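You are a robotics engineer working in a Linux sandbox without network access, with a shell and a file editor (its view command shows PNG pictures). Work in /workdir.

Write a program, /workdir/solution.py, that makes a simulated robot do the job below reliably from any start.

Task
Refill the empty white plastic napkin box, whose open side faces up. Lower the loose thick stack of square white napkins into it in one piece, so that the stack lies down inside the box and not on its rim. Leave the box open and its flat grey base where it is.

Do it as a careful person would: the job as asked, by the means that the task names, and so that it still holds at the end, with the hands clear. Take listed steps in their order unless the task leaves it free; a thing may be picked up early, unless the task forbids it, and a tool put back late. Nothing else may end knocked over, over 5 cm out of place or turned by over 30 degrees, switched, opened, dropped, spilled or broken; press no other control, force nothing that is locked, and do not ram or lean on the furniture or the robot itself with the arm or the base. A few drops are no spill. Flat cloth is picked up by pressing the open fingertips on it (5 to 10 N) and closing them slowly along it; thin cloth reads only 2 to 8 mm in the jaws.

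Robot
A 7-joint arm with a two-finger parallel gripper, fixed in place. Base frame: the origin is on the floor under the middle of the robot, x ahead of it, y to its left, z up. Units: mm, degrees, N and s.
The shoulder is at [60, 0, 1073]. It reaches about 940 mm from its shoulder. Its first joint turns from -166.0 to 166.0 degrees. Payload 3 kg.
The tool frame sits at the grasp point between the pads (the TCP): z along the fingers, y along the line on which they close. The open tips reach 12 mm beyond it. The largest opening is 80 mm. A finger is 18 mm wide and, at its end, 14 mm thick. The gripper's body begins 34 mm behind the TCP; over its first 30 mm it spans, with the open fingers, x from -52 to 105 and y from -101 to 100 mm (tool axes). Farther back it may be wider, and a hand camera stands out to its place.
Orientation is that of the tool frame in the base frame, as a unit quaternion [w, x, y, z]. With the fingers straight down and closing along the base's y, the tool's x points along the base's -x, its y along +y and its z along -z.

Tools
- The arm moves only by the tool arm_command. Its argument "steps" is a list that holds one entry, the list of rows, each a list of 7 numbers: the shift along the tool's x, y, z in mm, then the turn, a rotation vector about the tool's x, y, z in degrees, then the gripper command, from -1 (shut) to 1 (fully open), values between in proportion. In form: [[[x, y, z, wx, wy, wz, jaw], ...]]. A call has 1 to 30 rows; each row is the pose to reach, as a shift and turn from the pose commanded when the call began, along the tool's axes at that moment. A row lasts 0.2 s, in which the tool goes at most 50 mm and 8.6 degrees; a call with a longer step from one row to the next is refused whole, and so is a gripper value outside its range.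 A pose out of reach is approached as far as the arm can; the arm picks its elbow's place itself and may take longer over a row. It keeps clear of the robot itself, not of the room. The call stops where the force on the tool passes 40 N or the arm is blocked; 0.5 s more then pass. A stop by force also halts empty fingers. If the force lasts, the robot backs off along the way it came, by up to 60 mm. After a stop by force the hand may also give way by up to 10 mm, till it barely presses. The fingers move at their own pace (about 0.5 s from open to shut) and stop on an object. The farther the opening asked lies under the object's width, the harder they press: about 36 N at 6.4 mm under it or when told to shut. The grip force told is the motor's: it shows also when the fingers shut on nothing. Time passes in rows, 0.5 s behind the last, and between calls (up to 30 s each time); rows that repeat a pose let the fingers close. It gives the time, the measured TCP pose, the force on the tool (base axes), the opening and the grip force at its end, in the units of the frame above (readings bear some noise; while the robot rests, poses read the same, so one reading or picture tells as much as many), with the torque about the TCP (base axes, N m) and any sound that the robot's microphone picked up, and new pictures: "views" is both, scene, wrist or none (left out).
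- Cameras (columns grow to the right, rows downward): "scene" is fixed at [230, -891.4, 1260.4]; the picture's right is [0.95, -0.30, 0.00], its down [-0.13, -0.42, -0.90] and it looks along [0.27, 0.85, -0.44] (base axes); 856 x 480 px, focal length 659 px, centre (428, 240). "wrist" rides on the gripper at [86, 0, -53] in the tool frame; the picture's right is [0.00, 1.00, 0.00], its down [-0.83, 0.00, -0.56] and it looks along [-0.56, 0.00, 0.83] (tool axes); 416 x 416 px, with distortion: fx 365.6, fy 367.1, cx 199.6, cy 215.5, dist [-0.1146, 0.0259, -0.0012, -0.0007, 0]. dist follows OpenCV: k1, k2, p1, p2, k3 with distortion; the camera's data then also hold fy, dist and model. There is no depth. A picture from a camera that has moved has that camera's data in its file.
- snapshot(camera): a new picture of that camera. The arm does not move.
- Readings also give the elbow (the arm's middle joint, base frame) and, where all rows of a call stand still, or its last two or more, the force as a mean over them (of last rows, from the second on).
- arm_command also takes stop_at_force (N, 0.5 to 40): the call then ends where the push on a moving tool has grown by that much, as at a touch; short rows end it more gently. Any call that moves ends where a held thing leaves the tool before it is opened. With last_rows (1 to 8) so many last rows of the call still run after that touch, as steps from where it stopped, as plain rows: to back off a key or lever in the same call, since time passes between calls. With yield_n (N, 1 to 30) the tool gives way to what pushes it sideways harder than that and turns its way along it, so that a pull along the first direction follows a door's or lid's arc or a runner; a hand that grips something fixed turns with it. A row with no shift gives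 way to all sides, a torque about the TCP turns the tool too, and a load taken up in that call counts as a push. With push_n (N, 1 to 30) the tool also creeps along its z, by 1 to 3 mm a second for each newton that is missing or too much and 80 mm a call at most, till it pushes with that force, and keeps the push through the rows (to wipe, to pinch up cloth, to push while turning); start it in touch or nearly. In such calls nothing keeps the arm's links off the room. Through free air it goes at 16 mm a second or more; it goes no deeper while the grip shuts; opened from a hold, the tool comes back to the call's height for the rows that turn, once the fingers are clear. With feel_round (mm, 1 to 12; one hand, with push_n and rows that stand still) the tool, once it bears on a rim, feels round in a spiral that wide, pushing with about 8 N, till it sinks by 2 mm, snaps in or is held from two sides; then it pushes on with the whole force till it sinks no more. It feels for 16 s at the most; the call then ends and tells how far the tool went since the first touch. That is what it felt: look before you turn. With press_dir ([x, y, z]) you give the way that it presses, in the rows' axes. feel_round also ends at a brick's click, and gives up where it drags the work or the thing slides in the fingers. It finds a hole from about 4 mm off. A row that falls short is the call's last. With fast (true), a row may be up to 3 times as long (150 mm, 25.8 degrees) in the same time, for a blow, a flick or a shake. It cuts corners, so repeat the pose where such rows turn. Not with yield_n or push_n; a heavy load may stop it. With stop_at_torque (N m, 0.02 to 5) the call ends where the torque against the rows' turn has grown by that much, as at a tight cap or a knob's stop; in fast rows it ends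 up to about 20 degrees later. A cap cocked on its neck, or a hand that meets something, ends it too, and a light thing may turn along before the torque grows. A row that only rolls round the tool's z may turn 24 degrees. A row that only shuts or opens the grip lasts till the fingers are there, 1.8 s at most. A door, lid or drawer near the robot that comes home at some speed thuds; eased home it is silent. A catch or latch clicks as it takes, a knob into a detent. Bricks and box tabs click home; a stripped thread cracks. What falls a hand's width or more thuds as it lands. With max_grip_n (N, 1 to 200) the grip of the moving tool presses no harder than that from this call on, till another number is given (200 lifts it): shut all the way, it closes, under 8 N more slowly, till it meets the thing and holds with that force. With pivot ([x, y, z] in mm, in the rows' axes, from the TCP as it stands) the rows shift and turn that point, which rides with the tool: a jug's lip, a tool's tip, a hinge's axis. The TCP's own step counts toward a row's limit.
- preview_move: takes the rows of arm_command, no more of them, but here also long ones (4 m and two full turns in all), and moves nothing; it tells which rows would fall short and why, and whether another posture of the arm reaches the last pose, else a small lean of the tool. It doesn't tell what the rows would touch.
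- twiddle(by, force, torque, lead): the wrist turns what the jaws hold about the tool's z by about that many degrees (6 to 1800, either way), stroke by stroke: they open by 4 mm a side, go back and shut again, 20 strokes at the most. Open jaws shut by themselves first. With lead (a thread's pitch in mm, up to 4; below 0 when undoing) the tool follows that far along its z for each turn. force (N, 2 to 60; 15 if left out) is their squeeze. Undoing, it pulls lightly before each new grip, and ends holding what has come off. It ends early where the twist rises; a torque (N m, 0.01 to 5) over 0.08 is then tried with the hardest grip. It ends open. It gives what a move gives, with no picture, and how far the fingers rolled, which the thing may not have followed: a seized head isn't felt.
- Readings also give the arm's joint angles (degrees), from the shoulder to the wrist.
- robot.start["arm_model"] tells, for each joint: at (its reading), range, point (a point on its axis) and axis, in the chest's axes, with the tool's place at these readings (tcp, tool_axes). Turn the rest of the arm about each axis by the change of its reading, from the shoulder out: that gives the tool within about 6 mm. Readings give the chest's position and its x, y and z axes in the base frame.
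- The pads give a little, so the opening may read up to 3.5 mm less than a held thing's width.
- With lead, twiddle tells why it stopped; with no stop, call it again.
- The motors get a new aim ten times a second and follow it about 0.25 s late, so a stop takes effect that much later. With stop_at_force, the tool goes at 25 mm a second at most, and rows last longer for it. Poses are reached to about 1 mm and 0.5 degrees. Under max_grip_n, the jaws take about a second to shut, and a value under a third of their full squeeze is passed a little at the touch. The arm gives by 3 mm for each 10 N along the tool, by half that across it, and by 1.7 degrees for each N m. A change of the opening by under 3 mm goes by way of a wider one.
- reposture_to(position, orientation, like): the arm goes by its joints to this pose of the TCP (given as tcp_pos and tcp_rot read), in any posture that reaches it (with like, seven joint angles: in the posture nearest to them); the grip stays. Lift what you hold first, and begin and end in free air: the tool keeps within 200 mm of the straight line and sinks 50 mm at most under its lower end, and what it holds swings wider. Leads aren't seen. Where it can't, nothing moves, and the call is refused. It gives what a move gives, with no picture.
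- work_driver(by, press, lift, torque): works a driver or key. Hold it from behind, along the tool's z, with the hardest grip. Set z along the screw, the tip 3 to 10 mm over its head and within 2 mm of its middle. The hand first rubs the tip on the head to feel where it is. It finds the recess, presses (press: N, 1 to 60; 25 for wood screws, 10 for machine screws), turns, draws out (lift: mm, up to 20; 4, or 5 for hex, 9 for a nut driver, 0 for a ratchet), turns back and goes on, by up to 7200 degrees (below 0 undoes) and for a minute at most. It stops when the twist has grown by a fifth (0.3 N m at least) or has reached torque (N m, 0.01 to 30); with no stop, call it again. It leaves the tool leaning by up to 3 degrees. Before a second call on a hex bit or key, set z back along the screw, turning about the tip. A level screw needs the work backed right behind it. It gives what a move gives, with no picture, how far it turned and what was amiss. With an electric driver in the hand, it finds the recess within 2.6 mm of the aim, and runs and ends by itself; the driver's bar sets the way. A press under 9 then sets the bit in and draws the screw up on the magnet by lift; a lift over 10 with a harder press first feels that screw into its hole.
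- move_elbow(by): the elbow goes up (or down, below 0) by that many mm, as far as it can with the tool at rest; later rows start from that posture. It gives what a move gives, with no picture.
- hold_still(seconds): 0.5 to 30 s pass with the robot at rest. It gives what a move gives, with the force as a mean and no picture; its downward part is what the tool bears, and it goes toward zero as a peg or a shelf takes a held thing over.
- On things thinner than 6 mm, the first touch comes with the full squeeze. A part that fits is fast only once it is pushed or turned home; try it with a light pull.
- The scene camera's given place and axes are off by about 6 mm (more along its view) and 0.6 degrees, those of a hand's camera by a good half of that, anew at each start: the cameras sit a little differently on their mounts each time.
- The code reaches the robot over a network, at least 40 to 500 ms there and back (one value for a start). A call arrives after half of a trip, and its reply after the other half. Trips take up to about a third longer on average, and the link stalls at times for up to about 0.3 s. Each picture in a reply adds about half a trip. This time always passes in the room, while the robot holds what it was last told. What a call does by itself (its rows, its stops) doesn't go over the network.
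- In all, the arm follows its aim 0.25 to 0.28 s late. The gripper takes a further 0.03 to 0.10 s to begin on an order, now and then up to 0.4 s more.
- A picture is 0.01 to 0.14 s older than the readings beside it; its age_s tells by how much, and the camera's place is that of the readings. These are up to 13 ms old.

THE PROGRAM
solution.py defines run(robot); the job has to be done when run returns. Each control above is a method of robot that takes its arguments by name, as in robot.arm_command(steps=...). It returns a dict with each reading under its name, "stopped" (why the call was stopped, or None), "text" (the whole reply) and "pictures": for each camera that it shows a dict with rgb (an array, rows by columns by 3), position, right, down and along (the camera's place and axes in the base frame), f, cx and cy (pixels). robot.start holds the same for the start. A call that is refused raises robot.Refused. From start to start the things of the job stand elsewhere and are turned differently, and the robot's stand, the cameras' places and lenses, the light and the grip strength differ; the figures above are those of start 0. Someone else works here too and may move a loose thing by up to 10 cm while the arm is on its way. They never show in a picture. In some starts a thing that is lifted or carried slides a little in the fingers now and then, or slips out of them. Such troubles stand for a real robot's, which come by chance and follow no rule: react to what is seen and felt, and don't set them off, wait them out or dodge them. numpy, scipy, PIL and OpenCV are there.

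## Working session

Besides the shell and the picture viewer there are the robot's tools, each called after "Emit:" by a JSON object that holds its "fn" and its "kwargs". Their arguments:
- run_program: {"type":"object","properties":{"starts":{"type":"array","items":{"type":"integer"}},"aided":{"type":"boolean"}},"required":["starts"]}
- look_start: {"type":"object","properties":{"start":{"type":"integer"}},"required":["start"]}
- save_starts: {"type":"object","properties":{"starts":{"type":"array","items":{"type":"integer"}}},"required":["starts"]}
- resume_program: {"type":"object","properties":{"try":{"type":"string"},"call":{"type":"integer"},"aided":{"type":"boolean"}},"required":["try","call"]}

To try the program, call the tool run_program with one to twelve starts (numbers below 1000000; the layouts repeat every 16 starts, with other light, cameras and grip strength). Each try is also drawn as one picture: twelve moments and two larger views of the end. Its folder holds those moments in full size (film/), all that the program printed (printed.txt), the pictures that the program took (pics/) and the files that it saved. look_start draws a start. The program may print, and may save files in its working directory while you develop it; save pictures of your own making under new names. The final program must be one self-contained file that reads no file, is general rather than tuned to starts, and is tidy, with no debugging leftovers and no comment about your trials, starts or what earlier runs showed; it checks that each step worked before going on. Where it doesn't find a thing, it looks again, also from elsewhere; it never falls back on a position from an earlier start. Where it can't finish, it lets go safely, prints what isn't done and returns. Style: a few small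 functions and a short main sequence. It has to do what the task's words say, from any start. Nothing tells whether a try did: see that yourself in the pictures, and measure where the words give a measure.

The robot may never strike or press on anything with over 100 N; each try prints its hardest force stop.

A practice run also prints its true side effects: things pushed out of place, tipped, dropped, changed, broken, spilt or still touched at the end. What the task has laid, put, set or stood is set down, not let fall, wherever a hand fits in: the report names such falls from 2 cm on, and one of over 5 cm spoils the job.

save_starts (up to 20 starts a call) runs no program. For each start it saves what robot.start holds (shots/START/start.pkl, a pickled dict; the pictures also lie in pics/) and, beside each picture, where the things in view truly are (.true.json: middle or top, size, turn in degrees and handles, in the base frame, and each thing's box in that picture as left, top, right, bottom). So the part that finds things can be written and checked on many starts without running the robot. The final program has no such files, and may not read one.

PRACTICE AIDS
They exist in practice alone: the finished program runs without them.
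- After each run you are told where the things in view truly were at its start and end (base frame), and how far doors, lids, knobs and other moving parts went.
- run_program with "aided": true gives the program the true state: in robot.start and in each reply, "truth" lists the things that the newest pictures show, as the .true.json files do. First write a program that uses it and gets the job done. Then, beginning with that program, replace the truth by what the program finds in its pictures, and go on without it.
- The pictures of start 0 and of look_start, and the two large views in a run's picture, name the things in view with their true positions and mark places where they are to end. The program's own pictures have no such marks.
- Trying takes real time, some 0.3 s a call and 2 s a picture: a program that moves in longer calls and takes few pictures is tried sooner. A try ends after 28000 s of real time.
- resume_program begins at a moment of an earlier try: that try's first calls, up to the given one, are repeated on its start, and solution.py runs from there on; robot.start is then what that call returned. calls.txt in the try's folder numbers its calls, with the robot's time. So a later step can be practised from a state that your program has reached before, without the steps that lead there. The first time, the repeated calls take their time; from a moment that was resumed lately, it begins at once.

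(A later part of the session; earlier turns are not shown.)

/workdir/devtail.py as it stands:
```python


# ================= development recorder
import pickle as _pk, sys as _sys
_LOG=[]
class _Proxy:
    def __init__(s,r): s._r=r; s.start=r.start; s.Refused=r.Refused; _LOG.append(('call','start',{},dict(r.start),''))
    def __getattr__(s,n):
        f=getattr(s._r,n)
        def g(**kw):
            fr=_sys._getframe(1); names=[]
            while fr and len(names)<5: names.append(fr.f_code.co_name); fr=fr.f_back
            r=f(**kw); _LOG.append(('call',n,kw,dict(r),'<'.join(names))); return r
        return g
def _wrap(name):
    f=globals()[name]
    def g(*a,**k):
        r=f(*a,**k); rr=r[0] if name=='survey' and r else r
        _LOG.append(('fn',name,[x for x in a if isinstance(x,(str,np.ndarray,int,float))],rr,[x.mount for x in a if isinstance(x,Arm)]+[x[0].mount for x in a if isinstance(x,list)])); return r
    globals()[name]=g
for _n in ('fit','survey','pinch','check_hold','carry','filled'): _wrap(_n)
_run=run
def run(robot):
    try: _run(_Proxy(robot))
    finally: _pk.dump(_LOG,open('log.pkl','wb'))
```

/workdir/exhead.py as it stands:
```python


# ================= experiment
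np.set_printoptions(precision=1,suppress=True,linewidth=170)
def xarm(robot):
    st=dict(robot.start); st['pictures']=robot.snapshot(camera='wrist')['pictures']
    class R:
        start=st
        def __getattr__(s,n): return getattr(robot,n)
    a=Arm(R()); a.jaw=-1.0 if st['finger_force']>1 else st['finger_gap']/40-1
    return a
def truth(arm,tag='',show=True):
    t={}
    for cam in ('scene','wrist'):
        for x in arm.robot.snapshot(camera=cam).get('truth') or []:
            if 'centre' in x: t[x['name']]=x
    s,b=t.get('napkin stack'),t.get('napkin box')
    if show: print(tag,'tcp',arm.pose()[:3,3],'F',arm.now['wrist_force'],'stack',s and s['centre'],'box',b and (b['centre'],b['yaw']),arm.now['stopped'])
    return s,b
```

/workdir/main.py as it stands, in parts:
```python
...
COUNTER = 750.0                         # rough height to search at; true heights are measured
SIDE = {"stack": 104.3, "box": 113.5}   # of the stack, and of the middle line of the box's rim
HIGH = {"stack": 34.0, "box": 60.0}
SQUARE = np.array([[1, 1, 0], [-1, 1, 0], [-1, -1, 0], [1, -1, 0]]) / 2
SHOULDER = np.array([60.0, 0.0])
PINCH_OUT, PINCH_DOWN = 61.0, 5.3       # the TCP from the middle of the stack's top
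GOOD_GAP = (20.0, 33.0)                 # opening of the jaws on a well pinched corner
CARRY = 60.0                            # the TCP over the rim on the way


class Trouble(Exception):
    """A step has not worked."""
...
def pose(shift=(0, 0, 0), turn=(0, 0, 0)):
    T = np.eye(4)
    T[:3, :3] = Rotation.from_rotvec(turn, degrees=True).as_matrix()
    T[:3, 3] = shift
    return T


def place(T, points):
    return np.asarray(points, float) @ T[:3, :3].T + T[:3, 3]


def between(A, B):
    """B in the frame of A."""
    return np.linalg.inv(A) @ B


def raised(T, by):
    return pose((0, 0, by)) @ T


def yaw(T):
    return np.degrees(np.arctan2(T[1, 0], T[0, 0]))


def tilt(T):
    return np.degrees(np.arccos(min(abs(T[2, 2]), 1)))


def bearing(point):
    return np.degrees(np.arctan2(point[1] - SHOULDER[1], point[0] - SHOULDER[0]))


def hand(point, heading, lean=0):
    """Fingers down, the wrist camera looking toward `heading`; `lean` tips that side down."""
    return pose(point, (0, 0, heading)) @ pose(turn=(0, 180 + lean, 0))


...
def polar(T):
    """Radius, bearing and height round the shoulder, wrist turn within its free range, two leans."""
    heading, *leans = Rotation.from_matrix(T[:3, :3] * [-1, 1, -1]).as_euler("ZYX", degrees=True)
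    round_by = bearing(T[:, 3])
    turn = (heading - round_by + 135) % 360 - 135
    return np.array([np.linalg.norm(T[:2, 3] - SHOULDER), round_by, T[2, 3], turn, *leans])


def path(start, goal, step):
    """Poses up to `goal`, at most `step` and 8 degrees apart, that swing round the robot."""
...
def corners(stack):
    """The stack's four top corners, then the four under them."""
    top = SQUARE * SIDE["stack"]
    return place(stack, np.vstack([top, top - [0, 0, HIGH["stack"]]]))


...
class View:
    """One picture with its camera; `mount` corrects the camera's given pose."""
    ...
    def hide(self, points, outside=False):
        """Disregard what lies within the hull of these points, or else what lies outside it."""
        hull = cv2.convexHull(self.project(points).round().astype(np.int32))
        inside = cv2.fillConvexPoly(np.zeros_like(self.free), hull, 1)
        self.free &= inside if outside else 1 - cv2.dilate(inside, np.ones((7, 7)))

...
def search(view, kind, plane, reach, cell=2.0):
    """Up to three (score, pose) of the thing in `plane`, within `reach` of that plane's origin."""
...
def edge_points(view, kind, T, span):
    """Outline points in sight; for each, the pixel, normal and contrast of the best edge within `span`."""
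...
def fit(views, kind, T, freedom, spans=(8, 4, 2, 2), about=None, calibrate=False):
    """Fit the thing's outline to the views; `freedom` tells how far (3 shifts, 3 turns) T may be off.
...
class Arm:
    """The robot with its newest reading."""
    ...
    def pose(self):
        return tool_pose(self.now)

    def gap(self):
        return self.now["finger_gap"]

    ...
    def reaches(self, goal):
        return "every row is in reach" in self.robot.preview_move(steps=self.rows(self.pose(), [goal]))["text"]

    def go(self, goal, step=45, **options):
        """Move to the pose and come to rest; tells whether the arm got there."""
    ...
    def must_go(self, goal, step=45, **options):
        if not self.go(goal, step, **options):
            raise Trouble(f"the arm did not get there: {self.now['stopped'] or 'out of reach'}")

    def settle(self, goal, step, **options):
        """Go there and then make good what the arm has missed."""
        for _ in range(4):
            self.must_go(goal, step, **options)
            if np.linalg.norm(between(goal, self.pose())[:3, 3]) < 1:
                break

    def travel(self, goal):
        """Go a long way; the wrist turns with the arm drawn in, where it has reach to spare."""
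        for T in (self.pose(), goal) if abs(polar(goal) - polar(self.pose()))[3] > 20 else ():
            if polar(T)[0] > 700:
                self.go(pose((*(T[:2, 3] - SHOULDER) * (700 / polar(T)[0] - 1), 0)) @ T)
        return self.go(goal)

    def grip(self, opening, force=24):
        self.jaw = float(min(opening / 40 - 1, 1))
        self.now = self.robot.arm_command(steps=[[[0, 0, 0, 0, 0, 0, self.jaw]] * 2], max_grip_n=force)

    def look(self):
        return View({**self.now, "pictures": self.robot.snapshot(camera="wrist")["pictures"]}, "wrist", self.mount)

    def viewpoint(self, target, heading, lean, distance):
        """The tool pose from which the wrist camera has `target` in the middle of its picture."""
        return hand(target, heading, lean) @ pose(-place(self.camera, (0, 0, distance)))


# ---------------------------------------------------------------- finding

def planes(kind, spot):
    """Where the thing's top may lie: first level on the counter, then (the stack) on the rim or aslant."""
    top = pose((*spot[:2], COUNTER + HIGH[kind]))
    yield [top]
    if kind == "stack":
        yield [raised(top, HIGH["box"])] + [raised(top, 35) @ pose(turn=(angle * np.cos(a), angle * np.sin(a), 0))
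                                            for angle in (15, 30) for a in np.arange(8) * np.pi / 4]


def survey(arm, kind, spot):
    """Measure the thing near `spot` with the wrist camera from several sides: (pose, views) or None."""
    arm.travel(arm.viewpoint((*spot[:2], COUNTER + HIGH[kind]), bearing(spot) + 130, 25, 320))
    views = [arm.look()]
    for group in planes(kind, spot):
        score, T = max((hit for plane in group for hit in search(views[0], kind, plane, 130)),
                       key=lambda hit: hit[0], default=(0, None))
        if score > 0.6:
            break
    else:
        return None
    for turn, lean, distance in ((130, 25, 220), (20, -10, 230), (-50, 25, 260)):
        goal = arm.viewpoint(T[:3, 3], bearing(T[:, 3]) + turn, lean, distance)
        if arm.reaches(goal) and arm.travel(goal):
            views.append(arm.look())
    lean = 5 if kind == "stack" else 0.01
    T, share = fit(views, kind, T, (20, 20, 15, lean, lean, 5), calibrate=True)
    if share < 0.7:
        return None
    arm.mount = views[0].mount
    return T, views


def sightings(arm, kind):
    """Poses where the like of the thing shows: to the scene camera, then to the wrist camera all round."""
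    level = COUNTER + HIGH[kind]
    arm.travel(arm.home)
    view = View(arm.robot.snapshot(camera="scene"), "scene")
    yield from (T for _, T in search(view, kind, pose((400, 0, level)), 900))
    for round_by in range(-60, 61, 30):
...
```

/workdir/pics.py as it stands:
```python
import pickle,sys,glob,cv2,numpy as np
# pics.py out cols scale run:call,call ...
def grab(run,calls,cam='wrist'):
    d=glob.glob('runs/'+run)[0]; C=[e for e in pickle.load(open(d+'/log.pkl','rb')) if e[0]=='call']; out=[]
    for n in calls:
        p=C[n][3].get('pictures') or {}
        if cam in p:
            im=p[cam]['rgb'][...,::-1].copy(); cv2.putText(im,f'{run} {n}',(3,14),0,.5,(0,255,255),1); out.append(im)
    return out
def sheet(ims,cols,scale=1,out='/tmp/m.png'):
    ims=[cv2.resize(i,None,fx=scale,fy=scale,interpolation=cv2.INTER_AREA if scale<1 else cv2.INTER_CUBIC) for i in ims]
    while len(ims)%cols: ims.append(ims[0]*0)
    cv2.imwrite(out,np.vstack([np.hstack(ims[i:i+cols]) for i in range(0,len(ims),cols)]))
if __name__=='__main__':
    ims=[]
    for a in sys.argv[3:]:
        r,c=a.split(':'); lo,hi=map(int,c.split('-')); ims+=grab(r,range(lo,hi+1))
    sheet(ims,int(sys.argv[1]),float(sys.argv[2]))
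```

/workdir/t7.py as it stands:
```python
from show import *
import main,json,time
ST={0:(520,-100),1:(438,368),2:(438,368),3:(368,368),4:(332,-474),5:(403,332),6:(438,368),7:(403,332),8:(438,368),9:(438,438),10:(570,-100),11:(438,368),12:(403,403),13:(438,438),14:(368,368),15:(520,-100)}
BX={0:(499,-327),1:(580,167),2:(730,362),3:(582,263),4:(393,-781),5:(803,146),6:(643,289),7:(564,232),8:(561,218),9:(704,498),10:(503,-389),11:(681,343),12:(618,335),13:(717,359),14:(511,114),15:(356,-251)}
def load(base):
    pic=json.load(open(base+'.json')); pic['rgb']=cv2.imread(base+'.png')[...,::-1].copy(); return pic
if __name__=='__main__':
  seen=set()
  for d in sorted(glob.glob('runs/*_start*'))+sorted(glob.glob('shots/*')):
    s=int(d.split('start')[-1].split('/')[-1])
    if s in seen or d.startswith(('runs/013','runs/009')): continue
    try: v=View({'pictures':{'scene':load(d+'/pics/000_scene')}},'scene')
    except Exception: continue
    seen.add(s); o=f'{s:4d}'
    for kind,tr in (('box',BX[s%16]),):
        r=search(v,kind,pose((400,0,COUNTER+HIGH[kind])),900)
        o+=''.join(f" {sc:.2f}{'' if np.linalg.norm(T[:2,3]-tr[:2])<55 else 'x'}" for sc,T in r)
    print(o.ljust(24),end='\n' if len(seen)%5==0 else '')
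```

```bash
cd /workdir && python3 - <<'E'
s=open('main.py').read()
a=s.index('# ---------------------------------------------------------------- finding')
s=s[:a]+'''# ---------------------------------------------------------------- finding

def recognise(view, kind, spot):
    """The likeliest pose of the thing near `spot`, in a list; the stack may also lie on the rim or aslant."""
    level = pose((*spot[:2], COUNTER + HIGH[kind]))
    askew = [raised(level, HIGH["box"])] + [raised(level, 35) @ pose(turn=(angle * np.cos(a), angle * np.sin(a), 0))
                                            for angle in (15, 30) for a in np.arange(8) * np.pi / 4]
    for planes in ([level], askew if kind == "stack" else []):
        hits = [hit for plane in planes for hit in search(view, kind, plane, 130) if hit[0] > 0.6]
        if hits:
            return [max(hits, key=lambda hit: hit[0])[1]]
    return []


def survey(arm, kind, near, known=False):
    """Measure the thing from several sides: its pose, the share of its outline that shows, the views.

    A thing `known` to be at `near` is measured even if too little of it shows to recognise it."""
    arm.travel(arm.viewpoint((*near[:2, 3], COUNTER + HIGH[kind]), bearing(near[:, 3]) + 130, 25, 320))
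    views = [arm.look()]
    guesses = recognise(views[0], kind, near[:3, 3]) + [near] * known
    if not guesses:
        return near, 0, views
    for turn, lean, distance in ((130, 25, 220), (20, -10, 230), (-50, 25, 260)):
        goal = arm.viewpoint(guesses[0][:3, 3], bearing(guesses[0][:, 3]) + turn, lean, distance)
        if arm.reaches(goal) and arm.travel(goal):
            views.append(arm.look())
    lean = 5 if kind == "stack" else 0.01
    fits = [fit(views, kind, T, (20, 20, 15, lean, lean, 5), calibrate=kind == "box" and not known) for T in guesses]
    return *max(fits, key=lambda found: found[1]), views


def sightings(arm, kind):
    """Poses where the like of the thing shows: to the scene camera, then to the wrist camera all round."""
    level = COUNTER + HIGH[kind]
    arm.travel(arm.home)
    view = View(arm.robot.snapshot(camera="scene"), "scene")
    yield from (T for _, T in search(view, kind, pose((400, 0, level)), 900))
    for round_by in range(-60, 61, 30):
        middle = pose((*SHOULDER, level), (0, 0, round_by)) @ pose((600, 0, 0))
        arm.travel(arm.viewpoint(middle[:3, 3], round_by, -25, 480))
        yield from (T for score, T in search(arm.look(), kind, middle, 330) if score > 0.6)


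def find(arm, kind, *likely):
    """The thing's pose, from a survey of the `likely` poses or of wherever it is sighted."""
    for near in chain(likely, sightings(arm, kind)):
        T, share, views = survey(arm, kind, near)
        if share > SURE:
            arm.mount = views[0].mount
            return T
    raise Trouble(f"the {kind} is not in sight")


def inspect(arm, box):
    """The box's pose now, and whether the stack lies "inside" it, "on" its rim or "elsewhere"."""
    seen, rim_share, views = survey(arm, "box", box, known=True)
    if rim_share < 0.25:
        return find(arm, "box"), "elsewhere"
    for view in views:
        view.hide(place(seen, SQUARE * (SIDE["box"] - 5)), outside=True)
    lying = raised(seen, HIGH["stack"] + 2 - HIGH["box"])
    stack, share = fit(views, "stack", lying, (2, 2, 6, 0.01, 0.01, 2), spans=(5, 3, 2))
    if share > 0.5 and abs(stack[2, 3] - lying[2, 3]) < 5:
        return seen, "inside"
    return seen, "on" if rim_share < 0.85 else "elsewhere"


# ---------------------------------------------------------------- the job

def pinch_pose(stack, corner):
    return stack @ hand((0, 0, -PINCH_DOWN), 45 + 90 * corner) @ pose((PINCH_OUT, 0, 0))


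def choose_corner(stack, box):
    """The corner that is easy to reach, lies high and keeps the hand off the box."""
    def cost(corner):
        T = pinch_pose(stack, corner)
        tips = place(between(box, T), [(x, y, 12) for x in (-9, 9) for y in (-41, -13, 13, 41)])
        if any((abs(tips[:, :2]).max(axis=1) < SIDE["box"] / 2 + 2) & (tips[:, 2] < 0)):
            return np.inf
        crowding = max(215 - np.linalg.norm(place(T, (26, 0, 0))[:2] - box[:2, 3]), 0)
        return abs(polar(T)[3] - 10) + 2 * crowding - 10 * T[2, 3]

    best = min(range(4), key=cost)
    if cost(best) == np.inf:
        raise Trouble("the box is in the way at every corner of the stack")
    return best


def pinch(arm, stack, corner):
    """Take the stack by a corner; returns the stack's pose in the tool's frame."""
    arm.grip(54)
    for height in (110, 30):
        arm.must_go(pinch_pose(stack, corner) @ pose((0, 0, -height)))
        seen, share = fit([arm.look()], "stack", stack, (3, 3, 0.3, 0.1, 0.1, 2), spans=(6, 3, 2))
        if share < 0.5:
            raise Trouble("the stack is no longer where it was")
        if height > 100:
            stack = seen
    arm.settle(pinch_pose(stack, corner), 5, stop_at_force=5)
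    arm.grip(0, force=7)        # a soft first touch centres the corner instead of squeezing it out
    arm.grip(0)
    if not GOOD_GAP[0] < arm.gap() < GOOD_GAP[1]:
        raise Trouble("the corner is not well pinched")
    return pose((-1, 0, 0), (0, 4, 0)) @ between(pinch_pose(stack, corner), stack)


def check_hold(arm, pinched):
    """The stack's pose in the tool's frame as it hangs now, if it is still fit to go in."""
    def contrast(T):
        seen = edge_points(view, "stack", T, 1.5)[3]
        return np.minimum(seen, 0.3).sum() / max(len(seen), 12)

    view, tool = arm.look(), arm.pose()
    likeliest = max((tool @ pose(turn=(0, sag, 0)) @ pinched for sag in range(-3, 60, 3)), key=contrast)
    stack, share = fit([view], "stack", likeliest, (1.5, 0.7, 1, 1, 4, 4), spans=(6, 3, 2, 2), about=tool)
    held = between(tool, stack)
    if not GOOD_GAP[0] < arm.gap() < GOOD_GAP[1] or tilt(held) > 13 or share < 0.4:
        raise Trouble("the stack has slipped in the fingers")
    return held


def lift(arm, pinched, box):
    arm.must_go(arm.pose() @ pose((0, 0, -30)), 10)
    held = check_hold(arm, pinched)
    arm.must_go(raised(arm.pose(), max(box[2, 3] + CARRY - arm.pose()[2, 3], 0)), 15)
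    return held


def over_box(box, held, lean):
    """The tool pose that centres the held stack in the box, the fingertips just over the rim."""
    heading = bearing(box[:, 3]) + (yaw(box) - bearing(box[:, 3])) % 90 - 45
    T = hand((0, 0, 0), heading, lean)
    T = pose(turn=(0, 0, (yaw(box) - yaw(T @ held) + 45) % 90 - 45)) @ T
    middle = place(T @ held, (0, 0, -HIGH["stack"] / 2))
    tips = place(T, [(-9, 0, 12), (9, 0, 12)])[:, 2].min()
    return pose(box[:3, 3] - [*middle[:2], tips - 2]) @ T


def best_lean(arm, held, box):
    for lean in range(12, -21, -4):
        if arm.reaches(over_box(box, held, lean)):
            return lean
    raise Trouble("the box is out of reach")


def carry(arm, pinched, held, box):
    """Bring the stack over the box, watching it on the way; returns its pose in the tool's frame."""
    goal = raised(over_box(box, held, min(best_lean(arm, held, box), 0)), CARRY - 14)
    for T in path(arm.pose(), goal, 20)[::-7][::-1]:
        arm.must_go(T, 21)
        held = check_hold(arm, pinched)
    return held


def spot_box(arm, held, box):
    """The box's pose as seen past the held stack; if it has been moved, it is sought from higher up."""
    view = arm.look()
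    view.hide(corners(arm.pose() @ held))
    seen, share = fit([view], "box", box, (4, 4, 0.3, 0.01, 0.01, 3), spans=(6, 3, 2, 2))
    if share > 0.6:
        return seen
    arm.must_go(raised(arm.pose(), 150), 20)
    view = arm.look()
    view.hide(corners(arm.pose() @ held))
    for _, T in search(view, "box", pose(box[:3, 3]), 130):
        seen, share = fit([view], "box", T, (9, 9, 0.3, 0.01, 0.01, 4))
        if share > 0.7:
            return seen
    raise Trouble("the box is no longer where it was")


def lower(arm, held, box):
    """Let the stack into the box, far corner first, and ease it down onto the floor."""
    lean = best_lean(arm, held, box)
    upright = over_box(box, held, min(lean, 0))
    arm.settle(raised(upright, 30), 10)
    arm.go(raised(upright, 9), 3, stop_at_force=4)
    arm.go(over_box(box, held, lean), 1.5, stop_at_force=4)
    for force in (12, 6):
        arm.grip(0, force)


def put_back(arm, taken):
    """Lay the stack down where it was taken; coming in aslant lays it flat even if it hangs."""
    arm.go(raised(arm.pose(), 60), 20)
    arm.go(raised(taken @ pose((-65, 0, 0)), 130), 20)
    arm.go(raised(taken, 2), 5, stop_at_force=10)


def transfer(arm, stack, box):
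    """One go at moving the stack into the box; ends with an empty hand. Returns the box's pose."""
    corner, taken = choose_corner(stack, box), None
    try:
        pinched, taken = pinch(arm, stack, corner), arm.pose()
        held = carry(arm, pinched, lift(arm, pinched, box), box)
        box = spot_box(arm, held, box)
        lower(arm, carry(arm, pinched, held, box), box)
    except (Trouble, arm.robot.Refused) as trouble:
        print(f"Starting over: {trouble}.")
        if taken is not None and arm.gap() > 5:
            put_back(arm, taken)
    finally:
        arm.grip(arm.gap() + 14)
        arm.go(raised(arm.pose(), 110), 15)
    return box


def nudge(arm, box):
    """Ease a stack that has caught on the rim inward with the fingertips, from each side in turn."""
    stack, share, _ = survey(arm, "stack", box)
    if share > SURE and np.linalg.norm(between(box, stack @ pose((0, 0, -HIGH["stack"] / 2)))[:2, 3]) > 20:
        return      # it juts out too far for that, and has to be picked up again
    arm.grip(50)
    for side in range(4):
        wall = box @ pose(turn=(0, 0, 90 * side))
        heading = bearing(box[:, 3]) + (yaw(wall) - bearing(box[:, 3]) + 80) % 180 - 80
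        for lean in (0, -10, -20):
            clear, start, end = (hand(place(wall, at), heading, lean) for at in ((70, 0, 90), (85, 0, 42), (55, 0, 16)))
            if arm.reaches(start) and arm.travel(clear):
                if arm.go(start, 5, stop_at_force=3):
                    arm.go(end, 3, stop_at_force=6)
                arm.go(clear, 15)
                break


def run(robot):
    arm, box, likely = Arm(robot), None, []
    for _ in range(5):
        try:
            box = find(arm, "box") if box is None else box
            stack = find(arm, "stack", *likely)
            box, where = inspect(arm, transfer(arm, stack, box))
            if where == "on":
                nudge(arm, box)
                box, where = inspect(arm, box)
            if where == "inside":
                print("The stack lies in the box.")
                return
            likely = [box, stack] if where == "on" else [stack, box]
        except (Trouble, robot.Refused) as trouble:
            print(f"Starting over: {trouble}.")
    print("Not done: the stack was not seen lying in the box.")
'''
s=s.replace('''CARRY = 60.0                            # the TCP over the rim on the way
''','''CARRY = 60.0                            # the TCP over the rim on the way
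SURE = 0.75                             # share of an outline that has to match for a thing to be found
''')
open('main.py','w').write(s)
E
cat show.py; cat fill.py | head -40
```

```text
import pickle,sys,glob
from main import *
np.set_printoptions(precision=1,suppress=True,linewidth=170)
def w90(a): return (a+45)%90-45
def syaw(t):
    k=np.array(t['corners'])[:,:2]; e=k-np.roll(k,1,0)
    return np.degrees(np.angle(np.exp(4j*np.arctan2(e[:,1],e[:,0])).sum())/4)
def upd(tr,r):
    for t in r.get('truth') or []:
        if 'centre' in t: tr[t['name']]=t
def err(kind,T,tr):
    t=tr.get('napkin '+kind)
    if t is None or T is None: return ''
    c=place(T,(0,0,-HIGH[kind]/2)); y=syaw(t) if kind=='stack' else t['yaw']
    return f"err {c-t['centre']} dyaw {w90(yaw(T)-y):.1f} tilt {tilt(T):.1f}"
def show(d,moves=False):
    L=pickle.load(open(d+'/log.pkl','rb')); tr={}; n=-1; print('==',d)
    for e in L:
        if e[0]=='call':
            r=e[3]; upd(tr,r); n+=1
            if e[1] in('arm_command','start'):
                now=r
                if moves or r.get('stopped'): print(f"  {n} {e[4][:40]:40s} p={np.array(r['tcp_pos'])} gap {r['finger_gap']} F={r['wrist_force']} {r.get('stopped')}")
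        elif e[1]=='fit': print(f"  {n} fit {e[2][0]} {e[3][0][:3,3]} share {e[3][1]:.2f}",err(e[2][0],e[3][0],tr),'mount',e[4][0][:3,3],Rotation.from_matrix(e[4][0][:3,:3]).as_rotvec(degrees=True)*10)
        elif e[1]=='survey':
            if e[3] is None: print(f"  {n} survey {e[2]} None")
        elif e[1] in('pinch','check_hold'):
            T=tool_pose(now); t=tr.get('napkin stack')
            if t: print(f"  {n} {e[1]} gap {now['finger_gap']} est {place(e[3],(0,0,-17))} true {place(np.linalg.inv(T),t['centre'])} dyaw {w90(yaw(T@e[3])-syaw(t)):.1f}")
            else: print(f"  {n} {e[1]} gap {now['finger_gap']} est {place(e[3],(0,0,-17))}")
        elif e[1]=='filled': print(f"  {n} filled",e[3])
if __name__=='__main__':
    for d in sorted(glob.glob('runs/'+sys.argv[1]+'*')): show(d,len(sys.argv)>2)
from held import *
from pics import sheet
def fill_data(pats):
    D=[]
    for pat in pats:
      for d in sorted(glob.glob('runs/'+pat+'*')):
        L=pickle.load(open(d+'/log.pkl','rb')); rs=[]
        for e in L:
            if e[0]=='call':
                if e[1] in('arm_command','start'): now=e[3]
                if e[1]=='snapshot' and 'survey' in e[4]: rs.append({**now,'pictures':e[3]['pictures']})
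            elif e[1]=='fit' and e[2][0]=='box': mount=e[4][0]
            elif e[1]=='survey':
                if e[2][0]=='box' and e[3] is not None: D.append(dict(run=d[5:],rs=rs,box=e[3],mount=mount,full=None))
                rs=[]
            elif e[1]=='filled' and D: D[-1]['full']=e[3]
    return D
if __name__=='__main__':
    ims=[]
    for r in fill_data(['017_start38','017_start39']):
        if not r['full']: continue
        vs=[View(x,'wrist',r['mount']) for x in r['rs']]; box=r['box']
        for v in vs: v.hide(place(box, SQUARE * (SIDE["box"] - 5)), outside=True)
        lying=raised(box,-24); T,sh=fit(vs,'stack',lying,(3,3,6,3,3,3),spans=(6,3,2,2)); print(between(lying,T)[:3,3],tilt(T),sh)
        ims+=[overlay(v,'stack',T,x['pictures']['wrist']['rgb'])[130:730,100:700] for v,x in zip(vs[1:],r['rs'][1:])]
    sheet(ims,3,.85)
```

```bash
cd /workdir && cat > t10.py <<'E'
from show import *
from t7 import ST,BX
from multiprocessing import Pool
def surveys(d):
    L=pickle.load(open(d+'/log.pkl','rb')); rs=[]; D=[]
    for e in L:
        if e[0]=='call':
            if e[1] in('arm_command','start'): now=e[3]
            if e[1]=='snapshot' and 'survey' in e[4]: rs.append({**now,'pictures':e[3]['pictures']})
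        elif e[1]=='fit': last=e
        elif e[1]=='survey':
            if e[3] is not None: D.append(dict(kind=e[2][0],rs=rs,T=e[3],share=last[3][1],T0=last[2][1]))
            rs=[]
    return D
def verdict(views,box):
    seen,rim=max((fit(views,'box',T,(20,20,15,.01,.01,5)) for T in recognise(views[0],'box',box[:3,3])+[box]),key=lambda f:f[1])
    for view in views: view.hide(place(seen, SQUARE * (SIDE["box"] - 5)), outside=True)
    lying = raised(seen, HIGH["stack"] + 2 - HIGH["box"])
    stack, share = fit(views, "stack", lying, (2, 2, 6, 0.01, 0.01, 2), spans=(5, 3, 2))
    return f'rim {rim:.2f} in {share:.2f} dz {stack[2,3]-lying[2,3]:5.1f}'
def job(d):
    s=int(d.split('start')[-1]); D=surveys(d); st=[x for x in D if x['kind']=='stack'][0]; bs=[x for x in D if x['kind']=='box']
    vs=[View(r,'wrist') for r in bs[0]['rs']]
    box,sh=fit(vs,'box',recognise(vs[0],'box',bs[0]['T'][:3,3])[0],(20,20,15,.01,.01,5),calibrate=True); m=vs[0].mount
    vs=[View(r,'wrist',m) for r in st['rs']]
    T,s2=fit(vs,'stack',recognise(vs[0],'stack',st['T'][:3,3])[0],(20,20,15,5,5,5))
    tr=np.array([*ST[s%16],784])
    o=f"{s:6d} box {box[:3,3]-[*BX[s%16],810]} {sh:.2f} | stack old {st['T'][:3,3]-tr} t{tilt(st['T']):.1f} {st['share']:.2f} new {T[:3,3]-tr} t{tilt(T):.1f} {s2:.2f}"
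    o+=' | E '+verdict([View(r,'wrist',m) for r in bs[0]['rs']],box)+' | F '+verdict([View(r,'wrist',m) for r in bs[-1]['rs']],box)
    return o
if __name__=='__main__':
    ds=sorted(glob.glob('runs/01[567]_start*'))
    with Pool(4) as p:
        for o in p.imap(job,ds): print(o)
E
nproc; OMP_NUM_THREADS=1 python3 t10.py
```

```text
2
   100 box [-0.2  1.2  0.4] 0.96 | stack old [-0.1 -0.2  0.8] t0.3 0.97 new [-0.3  0.2  1.4] t0.5 0.94 | E rim 0.96 in 0.21 dz -22.4 | F rim 1.00 in 0.75 dz  -0.9
   101 box [-1.8  0.3  2.1] 0.96 | stack old [-0.  -0.5  1.2] t0.5 1.00 new [-0.6 -0.8  3. ] t0.4 0.82 | E rim 0.96 in 0.00 dz -18.2 | F rim 1.00 in 0.78 dz   0.3
   102 box [ 0.8 -0.8 -0.9] 0.97 | stack old [ 1.2 -1.2  0.8] t0.4 1.00 new [ 1.2 -1.2  0.2] t0.4 1.00 | E rim 0.97 in 0.54 dz -36.1 | F rim 1.00 in 0.71 dz  -0.9
   103 box [ 0.1  0.3 -0.4] 1.00 | stack old [0.1 0.1 0.6] t0.3 1.00 new [0.2 0.1 0.7] t0.4 1.00 | E rim 1.00 in 0.59 dz -30.7 | F rim 1.00 in 0.78 dz   0.5
   104 box [-0.  -0.2 -0.4] 1.00 | stack old [ 0.3 -0.8  0.6] t0.4 1.00 new [ 0.4 -0.9  0.1] t0.4 1.00 | E rim 1.00 in 0.33 dz -35.6 | F rim 1.00 in 0.76 dz   0.1
   105 box [ 1.9  0.3 -5.1] 0.94 | stack old [ 0.7 -0.4  1.1] t0.4 1.00 new [ 2.1  0.6 -4.8] t0.8 0.50 | E rim 0.94 in 0.00 dz -18.4 | F rim 1.00 in 0.75 dz  -1.0
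   106 box [ 0.8  0.1 -0.4] 0.92 | stack old [ 0.8 -0.6  0.3] t0.1 0.99 new [ 0.7 -0.5  0.4] t0.3 0.99 | E rim 0.94 in 0.66 dz -31.3 | F rim 1.00 in 0.81 dz  -0.1
   107 box [-0.1  0.3 -0.4] 1.00 | stack old [ 0.7 -0.5  0.9] t0.4 0.97 new [ 0.9 -0.4  0.4] t0.3 1.00 | E rim 1.00 in 0.87 dz -32.5 | F rim 1.00 in 0.93 dz   0.8
   108 box [ 0.3  0.2 -0.9] 0.99 | stack old [ 0.7 -0.4  0.8] t0.3 1.00 new [ 0.8 -0.4 -0.3] t0.2 1.00 | E rim 0.99 in 0.62 dz -30.7 | F rim 1.00 in 0.94 dz   0.7
   109 box [-0.4  0.7 -0.7] 0.99 | stack old [0.5 0.3 1.1] t0.3 1.00 new [0.6 0.3 0. ] t0.1 1.00 | E rim 0.99 in 0.33 dz -13.8 | F rim 1.00 in 0.94 dz   0.3
   110 box [ 0.1  0.1 -0.2] 0.94 | stack old [ 0.1 -0.5  0.4] t0.2 1.00 new [ 0.3 -0.5 -0.2] t0.6 1.00 | E rim 0.94 in 0.69 dz -30.4 | F rim 1.00 in 0.85 dz   0.6
   111 box [-0.1 -0.3 -0.2] 1.00 | stack old [-0.1 -0.8  1. ] t0.2 0.97 new [-0.1 -0.9  0.8] t0.3 0.97 | E rim 1.00 in 0.72 dz -30.8 | F rim 1.00 in 0.69 dz   0.3
  1000 box [ 0.3 -0.1 -0.4] 1.00 | stack old [ 0.7 -0.5  0.4] t0.2 1.00 new [ 0.7 -0.6  0.7] t0.3 1.00 | E rim 1.00 in 0.72 dz -34.5 | F rim 1.00 in 0.87 dz   1.0
123459 box [-0.1 -0.6 -0.4] 0.94 | stack old [ 0.2 -0.7  0.7] t0.3 1.00 new [ 0.2 -0.6  0.4] t0.4 1.00 | E rim 0.94 in 0.36 dz -33.9 | F rim 1.00 in 0.74 dz  -1.0
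  2001 box [-0.3 -0.4  0.5] 1.00 | stack old [ 0.7 -0.9  0.5] t0.4 0.97 new [ 0.7 -1.   0.9] t0.5 0.97 | E rim 1.00 in 0.14 dz -36.1 | F rim 0.99 in 0.82 dz   0.3
  3002 box [-0.  -0.  -0.4] 0.92 | stack old [-0.1 -0.5  0.8] t0.2 0.97 new [-0.  -0.6  0.6] t0.2 0.99 | E rim 0.93 in 0.56 dz -30.7 | F rim 1.00 in 0.93 dz   0.8
  4003 box [-0.3 -0.5 -0.8] 0.94 | stack old [-0.1 -0.7  1.2] t0.3 1.00 new [-0.1 -0.7  0.1] t0.3 1.00 | E rim 0.94 in 0.76 dz -30.5 | F rim 1.00 in 0.72 dz   0.3
  5004 box [-0.3  0.5 -0.3] 0.97 | stack old [ 0.3 -0.1  0.8] t0.4 1.00 new [ 0.3 -0.1  0.6] t0.2 1.00 | E rim 0.97 in 0.17 dz -33.1 | F rim 1.00 in 0.85 dz   0.4
  6005 box [-0.4 -0.1 -0.5] 0.96 | stack old [ 0.5 -0.6  1. ] t0.4 0.99 new [ 0.6 -0.7  0.5] t0.4 1.00 | E rim 0.96 in 0.00 dz -17.2 | F rim 1.00 in 0.72 dz   0.4
654330 box [-0.1 -0.3 -1. ] 0.92 | stack old [-0.3 -0.7  0.7] t0.3 0.97 new [-0.3 -0.9  0.2] t0.2 0.97 | E rim 0.92 in 0.59 dz -30.4 | F rim 1.00 in 0.91 dz   0.8
 70006 box [ 0.6 -0.3 -0.4] 1.00 | stack old [ 0.7 -0.7  0.9] t0.4 1.00 new [ 0.8 -0.8  0.3] t0.1 1.00 | E rim 1.00 in 0.56 dz -35.7 | F rim 1.00 in 0.75 dz  -0.9
 80007 box [ 0.2 -0.3 -0.5] 0.94 | stack old [ 0.4 -0.3  0.7] t0.4 0.99 new [ 0.5 -0.3  0.2] t0.3 0.99 | E rim 0.94 in 0.62 dz -30.4 | F rim 1.00 in 0.76 dz   0.5
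 90008 box [ 0.8 -0.2 -0.3] 1.00 | stack old [ 1.1 -0.7  0.7] t0.3 1.00 new [ 1.1 -0.8  0.3] t0.3 1.00 | E rim 1.00 in 0.49 dz -30.9 | F rim 1.00 in 0.87 dz   0.6
999995 box [ 0.1 -0.1 -0.8] 0.97 | stack old [ 1.  -0.9  0.4] t0.5 1.00 new [ 1.1 -0.9 -0.2] t0.4 1.00 | E rim 0.97 in 0.84 dz -32.1 | F rim 1.00 in 0.97 dz   0.8
    32 box [-0.2 -0.3  0. ] 0.99 | stack old [-0.  -0.8  1.2] t0.3 0.97 new [ 0.  -0.9  0.8] t0.2 0.99 | E rim 0.99 in 0.22 dz -37.0 | F rim 0.97 in 0.74 dz   0.5
    33 box [-0.  -0.4 -0.4] 0.99 | stack old [ 0.7 -1.1  0.5] t0.3 1.00 new [ 0.8 -1.1  0.5] t0.2 1.00 | E rim 0.99 in 0.08 dz -38.2 | F rim 1.00 in 0.84 dz   0.4
    35 box [-0.2 -0.5 -0.5] 0.92 | stack old [ 0.3 -0.6  1. ] t0.4 1.00 new [ 0.3 -0.7  0.4] t0.5 1.00 | E rim 0.92 in 0.63 dz -30.7 | F rim 1.00 in 0.75 dz  -0.7
    38 box [ 0.3 -0.6 -0.4] 1.00 | stack old [ 0.8 -0.8  0.4] t0.3 1.00 new [ 0.8 -0.9  0.4] t0.4 1.00 | E rim 1.00 in 0.56 dz -36.7 | F rim 1.00 in 0.75 dz  -1.0
    39 box [ 0.2  0.2 -1.3] 0.94 | stack old [ 0.2 -0.   0.9] t0.3 1.00 new [ 0.3  0.  -0.2] t0.2 1.00 | E rim 0.93 in 0.28 dz -33.5 | F rim 1.00 in 0.74 dz  -1.2
    40 box [ 1.  -0.  -0.9] 0.99 | stack old [ 1.  -0.5  0.9] t0.4 1.00 new [ 1.2 -0.8  0.6] t0.3 0.99 | E rim 0.99 in 0.82 dz -34.9 | F rim 1.00 in 0.93 dz   1.0
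    41 box [ 1.7  1.  -3.1] 0.96 | stack old [1.4 0.4 1.1] t0.2 1.00 new [ 2.4  1.3 -2.4] t0.2 0.50 | E rim 0.96 in 0.24 dz -33.9 | F rim 1.00 in 0.72 dz  -0.9
    43 box [ 0.5 -0.2 -0.4] 1.00 | stack old [ 1.3 -0.8  0.7] t0.2 1.00 new [ 1.3 -0.8  0.3] t0.1 1.00 | E rim 1.00 in 0.90 dz -32.5 | F rim 1.00 in 0.94 dz   0.5
    44 box [-0.2 -0.1 -0.5] 0.94 | stack old [ 0.3 -0.9  0.7] t0.6 1.00 new [ 0.2 -0.9  0.2] t0.4 1.00 | E rim 0.94 in 0.12 dz -33.7 | F rim 1.00 in 0.78 dz   0.5
    45 box [-0.6  0.2 -0.3] 1.00 | stack old [0.3 0.  0.7] t0.3 1.00 new [ 0.4 -0.   0.3] t0.3 1.00 | E rim 1.00 in 0.29 dz -21.0 | F rim 1.00 in 0.79 dz   0.4
    46 box [-0.  -0.1 -0.2] 0.97 | stack old [-0.2 -0.7  0.8] t0.4 1.00 new [-0.1 -0.8  0.5] t0.2 1.00 | E rim 0.97 in 0.69 dz -30.6 | F rim 1.00 in 0.75 dz   0.2
    47 box [-0.  -0.2 -0.4] 1.00 | stack old [ 0.  -0.9  1. ] t0.1 0.97 new [ 0.  -1.   0.6] t0.1 0.97 | E rim 1.00 in 0.72 dz -30.5 | F rim 1.00 in 0.75 dz   0.7
```

```bash
cd /workdir && python3 - <<'E'
s=open('main.py').read()
s=s.replace('''calibrate=kind == "box" and not known) for T in guesses]''','''calibrate=not known) for T in guesses]''')
s=s.replace('rim_share < 0.85','rim_share < 0.9')
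a=s.index('def run(robot):')
s=s[:a]+'''def run(robot):
    arm, box, likely = Arm(robot), None, []
    for _ in range(6):
        try:
            if box is not None:
                box, where = inspect(arm, box)
                if where == "on":
                    nudge(arm, box)
                    box, where = inspect(arm, box)
                if where == "inside":
                    print("The stack lies in the box.")
                    return
            stack = find(arm, "stack", *likely)
            box = transfer(arm, stack, find(arm, "box") if box is None else box)
            likely = [stack, box]
        except (Trouble, robot.Refused) as trouble:
            print(f"Starting over: {trouble}.")
    print("Not done: the stack was not seen lying in the box.")
'''
open('main.py','w').write(s)
E
cat > t11.py <<'E'
from t10 import *
def job(d):
    s=int(d.split('start')[-1]); D=surveys(d); bs=[x for x in D if x['kind']=='box']; st=[x for x in D if x['kind']=='stack'][0]; o=f'{s:6d}'
    for tag,b,kind in (('emptybox as stack',bs[0],'stack'),('fullbox as stack',bs[-1],'stack'),('stack as box',st,'box')):
        vs=[View(r,'wrist') for r in b['rs']]
        g=recognise(vs[0],kind,b['T'][:3,3])
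        if not g: o+=f' | {tag} none'; continue
        l=5 if kind=='stack' else .01
        T,sh=fit(vs,kind,g[0],(20,20,15,l,l,5),calibrate=True); o+=f' | {tag} {sh:.2f} z{T[2,3]:.0f} t{tilt(T):.0f}'
    return o
if __name__=='__main__':
    with Pool(2) as p:
        for o in p.imap(job,sorted(glob.glob('runs/01[567]_start*'))): print(o)
E
OMP_NUM_THREADS=1 python3 t11.py
```

```text
   100 | emptybox as stack none | fullbox as stack 0.50 z782 t8 | stack as box none
   101 | emptybox as stack none | fullbox as stack 0.73 z786 t0 | stack as box none
   102 | emptybox as stack none | fullbox as stack 0.58 z781 t10 | stack as box none
   103 | emptybox as stack none | fullbox as stack 0.50 z791 t7 | stack as box none
   104 | emptybox as stack none | fullbox as stack 0.29 z791 t5 | stack as box none
   105 | emptybox as stack none | fullbox as stack 0.84 z796 t4 | stack as box none
   106 | emptybox as stack none | fullbox as stack 0.77 z780 t6 | stack as box none
   107 | emptybox as stack none | fullbox as stack 0.76 z784 t2 | stack as box none
   108 | emptybox as stack none | fullbox as stack 0.51 z785 t6 | stack as box none
   109 | emptybox as stack none | fullbox as stack 0.82 z803 t5 | stack as box none
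   110 | emptybox as stack none | fullbox as stack 0.49 z791 t7 | stack as box none
   111 | emptybox as stack none | fullbox as stack 0.50 z780 t8 | stack as box none
  1000 | emptybox as stack none | fullbox as stack 0.65 z787 t5 | stack as box none
123459 | emptybox as stack none | fullbox as stack 0.36 z797 t4 | stack as box none
  2001 | emptybox as stack none | fullbox as stack 0.49 z785 t1 | stack as box none
  3002 | emptybox as stack none | fullbox as stack 0.76 z779 t2 | stack as box none
  4003 | emptybox as stack none | fullbox as stack 0.38 z780 t7 | stack as box none
  5004 | emptybox as stack none | fullbox as stack 0.55 z787 t5 | stack as box none
  6005 | emptybox as stack none | fullbox as stack 0.68 z809 t3 | stack as box none
654330 | emptybox as stack none | fullbox as stack 0.63 z793 t4 | stack as box none
 70006 | emptybox as stack none | fullbox as stack 0.68 z777 t8 | stack as box none
 80007 | emptybox as stack none | fullbox as stack 0.76 z783 t2 | stack as box none
 90008 | emptybox as stack none | fullbox as stack 0.67 z779 t2 | stack as box none
999995 | emptybox as stack none | fullbox as stack 0.73 z786 t6 | stack as box none
    32 | emptybox as stack none | fullbox as stack 0.69 z793 t4 | stack as box none
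    33 | emptybox as stack none | fullbox as stack 0.74 z781 t2 | stack as box none
    35 | emptybox as stack none | fullbox as stack 0.47 z781 t5 | stack as box none
    38 | emptybox as stack none | fullbox as stack 0.64 z796 t5 | stack as box none
    39 | emptybox as stack none | fullbox as stack 0.50 z779 t7 | stack as box none
    40 | emptybox as stack none | fullbox as stack 0.53 z779 t3 | stack as box none
    41 | emptybox as stack none | fullbox as stack 0.62 z780 t3 | stack as box none
    43 | emptybox as stack none | fullbox as stack 0.65 z787 t6 | stack as box none
    44 | emptybox as stack none | fullbox as stack 0.69 z785 t1 | stack as box none
    45 | emptybox as stack none | fullbox as stack 0.78 z787 t6 | stack as box none
    46 | emptybox as stack none | fullbox as stack 0.56 z780 t11 | stack as box none
    47 | emptybox as stack none | fullbox as stack 0.46 z785 t4 | stack as box none
```

```bash
cd /workdir && sed -i "s/r=f(\*a,\*\*k); rr=r\[0\] if name=='survey' and r else r/r=f(*a,**k); rr=r[:2] if name=='survey' else r/; s/'carry','filled'/'carry','inspect','spot_box'/" devtail.py && cat > faults.py <<'E'

import random
_F={'n':0}
def _off(lo,hi,turn):
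    a=_F['r'].uniform(0,2*np.pi); d=_F['r'].uniform(lo,hi); t=_F['r'].uniform(-turn,turn)
    print('   offset',round(d*np.cos(a)),round(d*np.sin(a)),round(t))
    return lambda T: pose((d*np.cos(a),d*np.sin(a),0))@T@pose(turn=(0,0,t))
_find,_check,_lower,_insp,_run0,_nudge,_put=find,check_hold,lower,inspect,run,nudge,put_back
def find(arm,kind,*l):
    T=_find(arm,kind,*l)
    if _F['f']==kind: _F['f']=None; T=_off(15,100,20)(T)
    return T
def check_hold(arm,p):
    _F['n']+=1
    if _F['f'] in('slip','slide') and _F['n']==_F['at']:
        if _F['f']=='slip': arm.robot.arm_command(steps=[[[0,0,0,0,0,0,.3]]*3]); arm.grip(0)
        else:
            arm.grip(0,_F['r'].uniform(8,15)); arm.grip(0)
        _F['f']=None; truth(arm,f'   after fault gap {arm.gap()}')
    return _check(arm,p)
def lower(arm,held,box):
    if _F['f']=='entry': _F['f']=None; box=_off(8,12,0)(box)
    _lower(arm,held,box)
def inspect(arm,box):
    r=_insp(arm,box); truth(arm,'   inspect: '+r[1]); return r
def put_back(arm,t):
    _put(arm,t); truth(arm,'   put back')
def run(robot):
    _F['r']=r=random.Random(int(robot.start['pictures']['wrist']['rgb'].sum())+SEED); _F['f']=r.choice(FAULTS); _F['at']=r.choice(ATS); print('FAULT',_F['f'],_F['at'])
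    _run0(robot)
E
mk(){ (cat main.py exhead.py faults.py; echo "FAULTS=$1; ATS=$2; SEED=$3"; cat devtail.py) > solution.py; python3 -c "import solution"; }; declare -f mk > mk.sh; mk "['box','box','stack']" "[1]" 0
```

```text
(no output)
```

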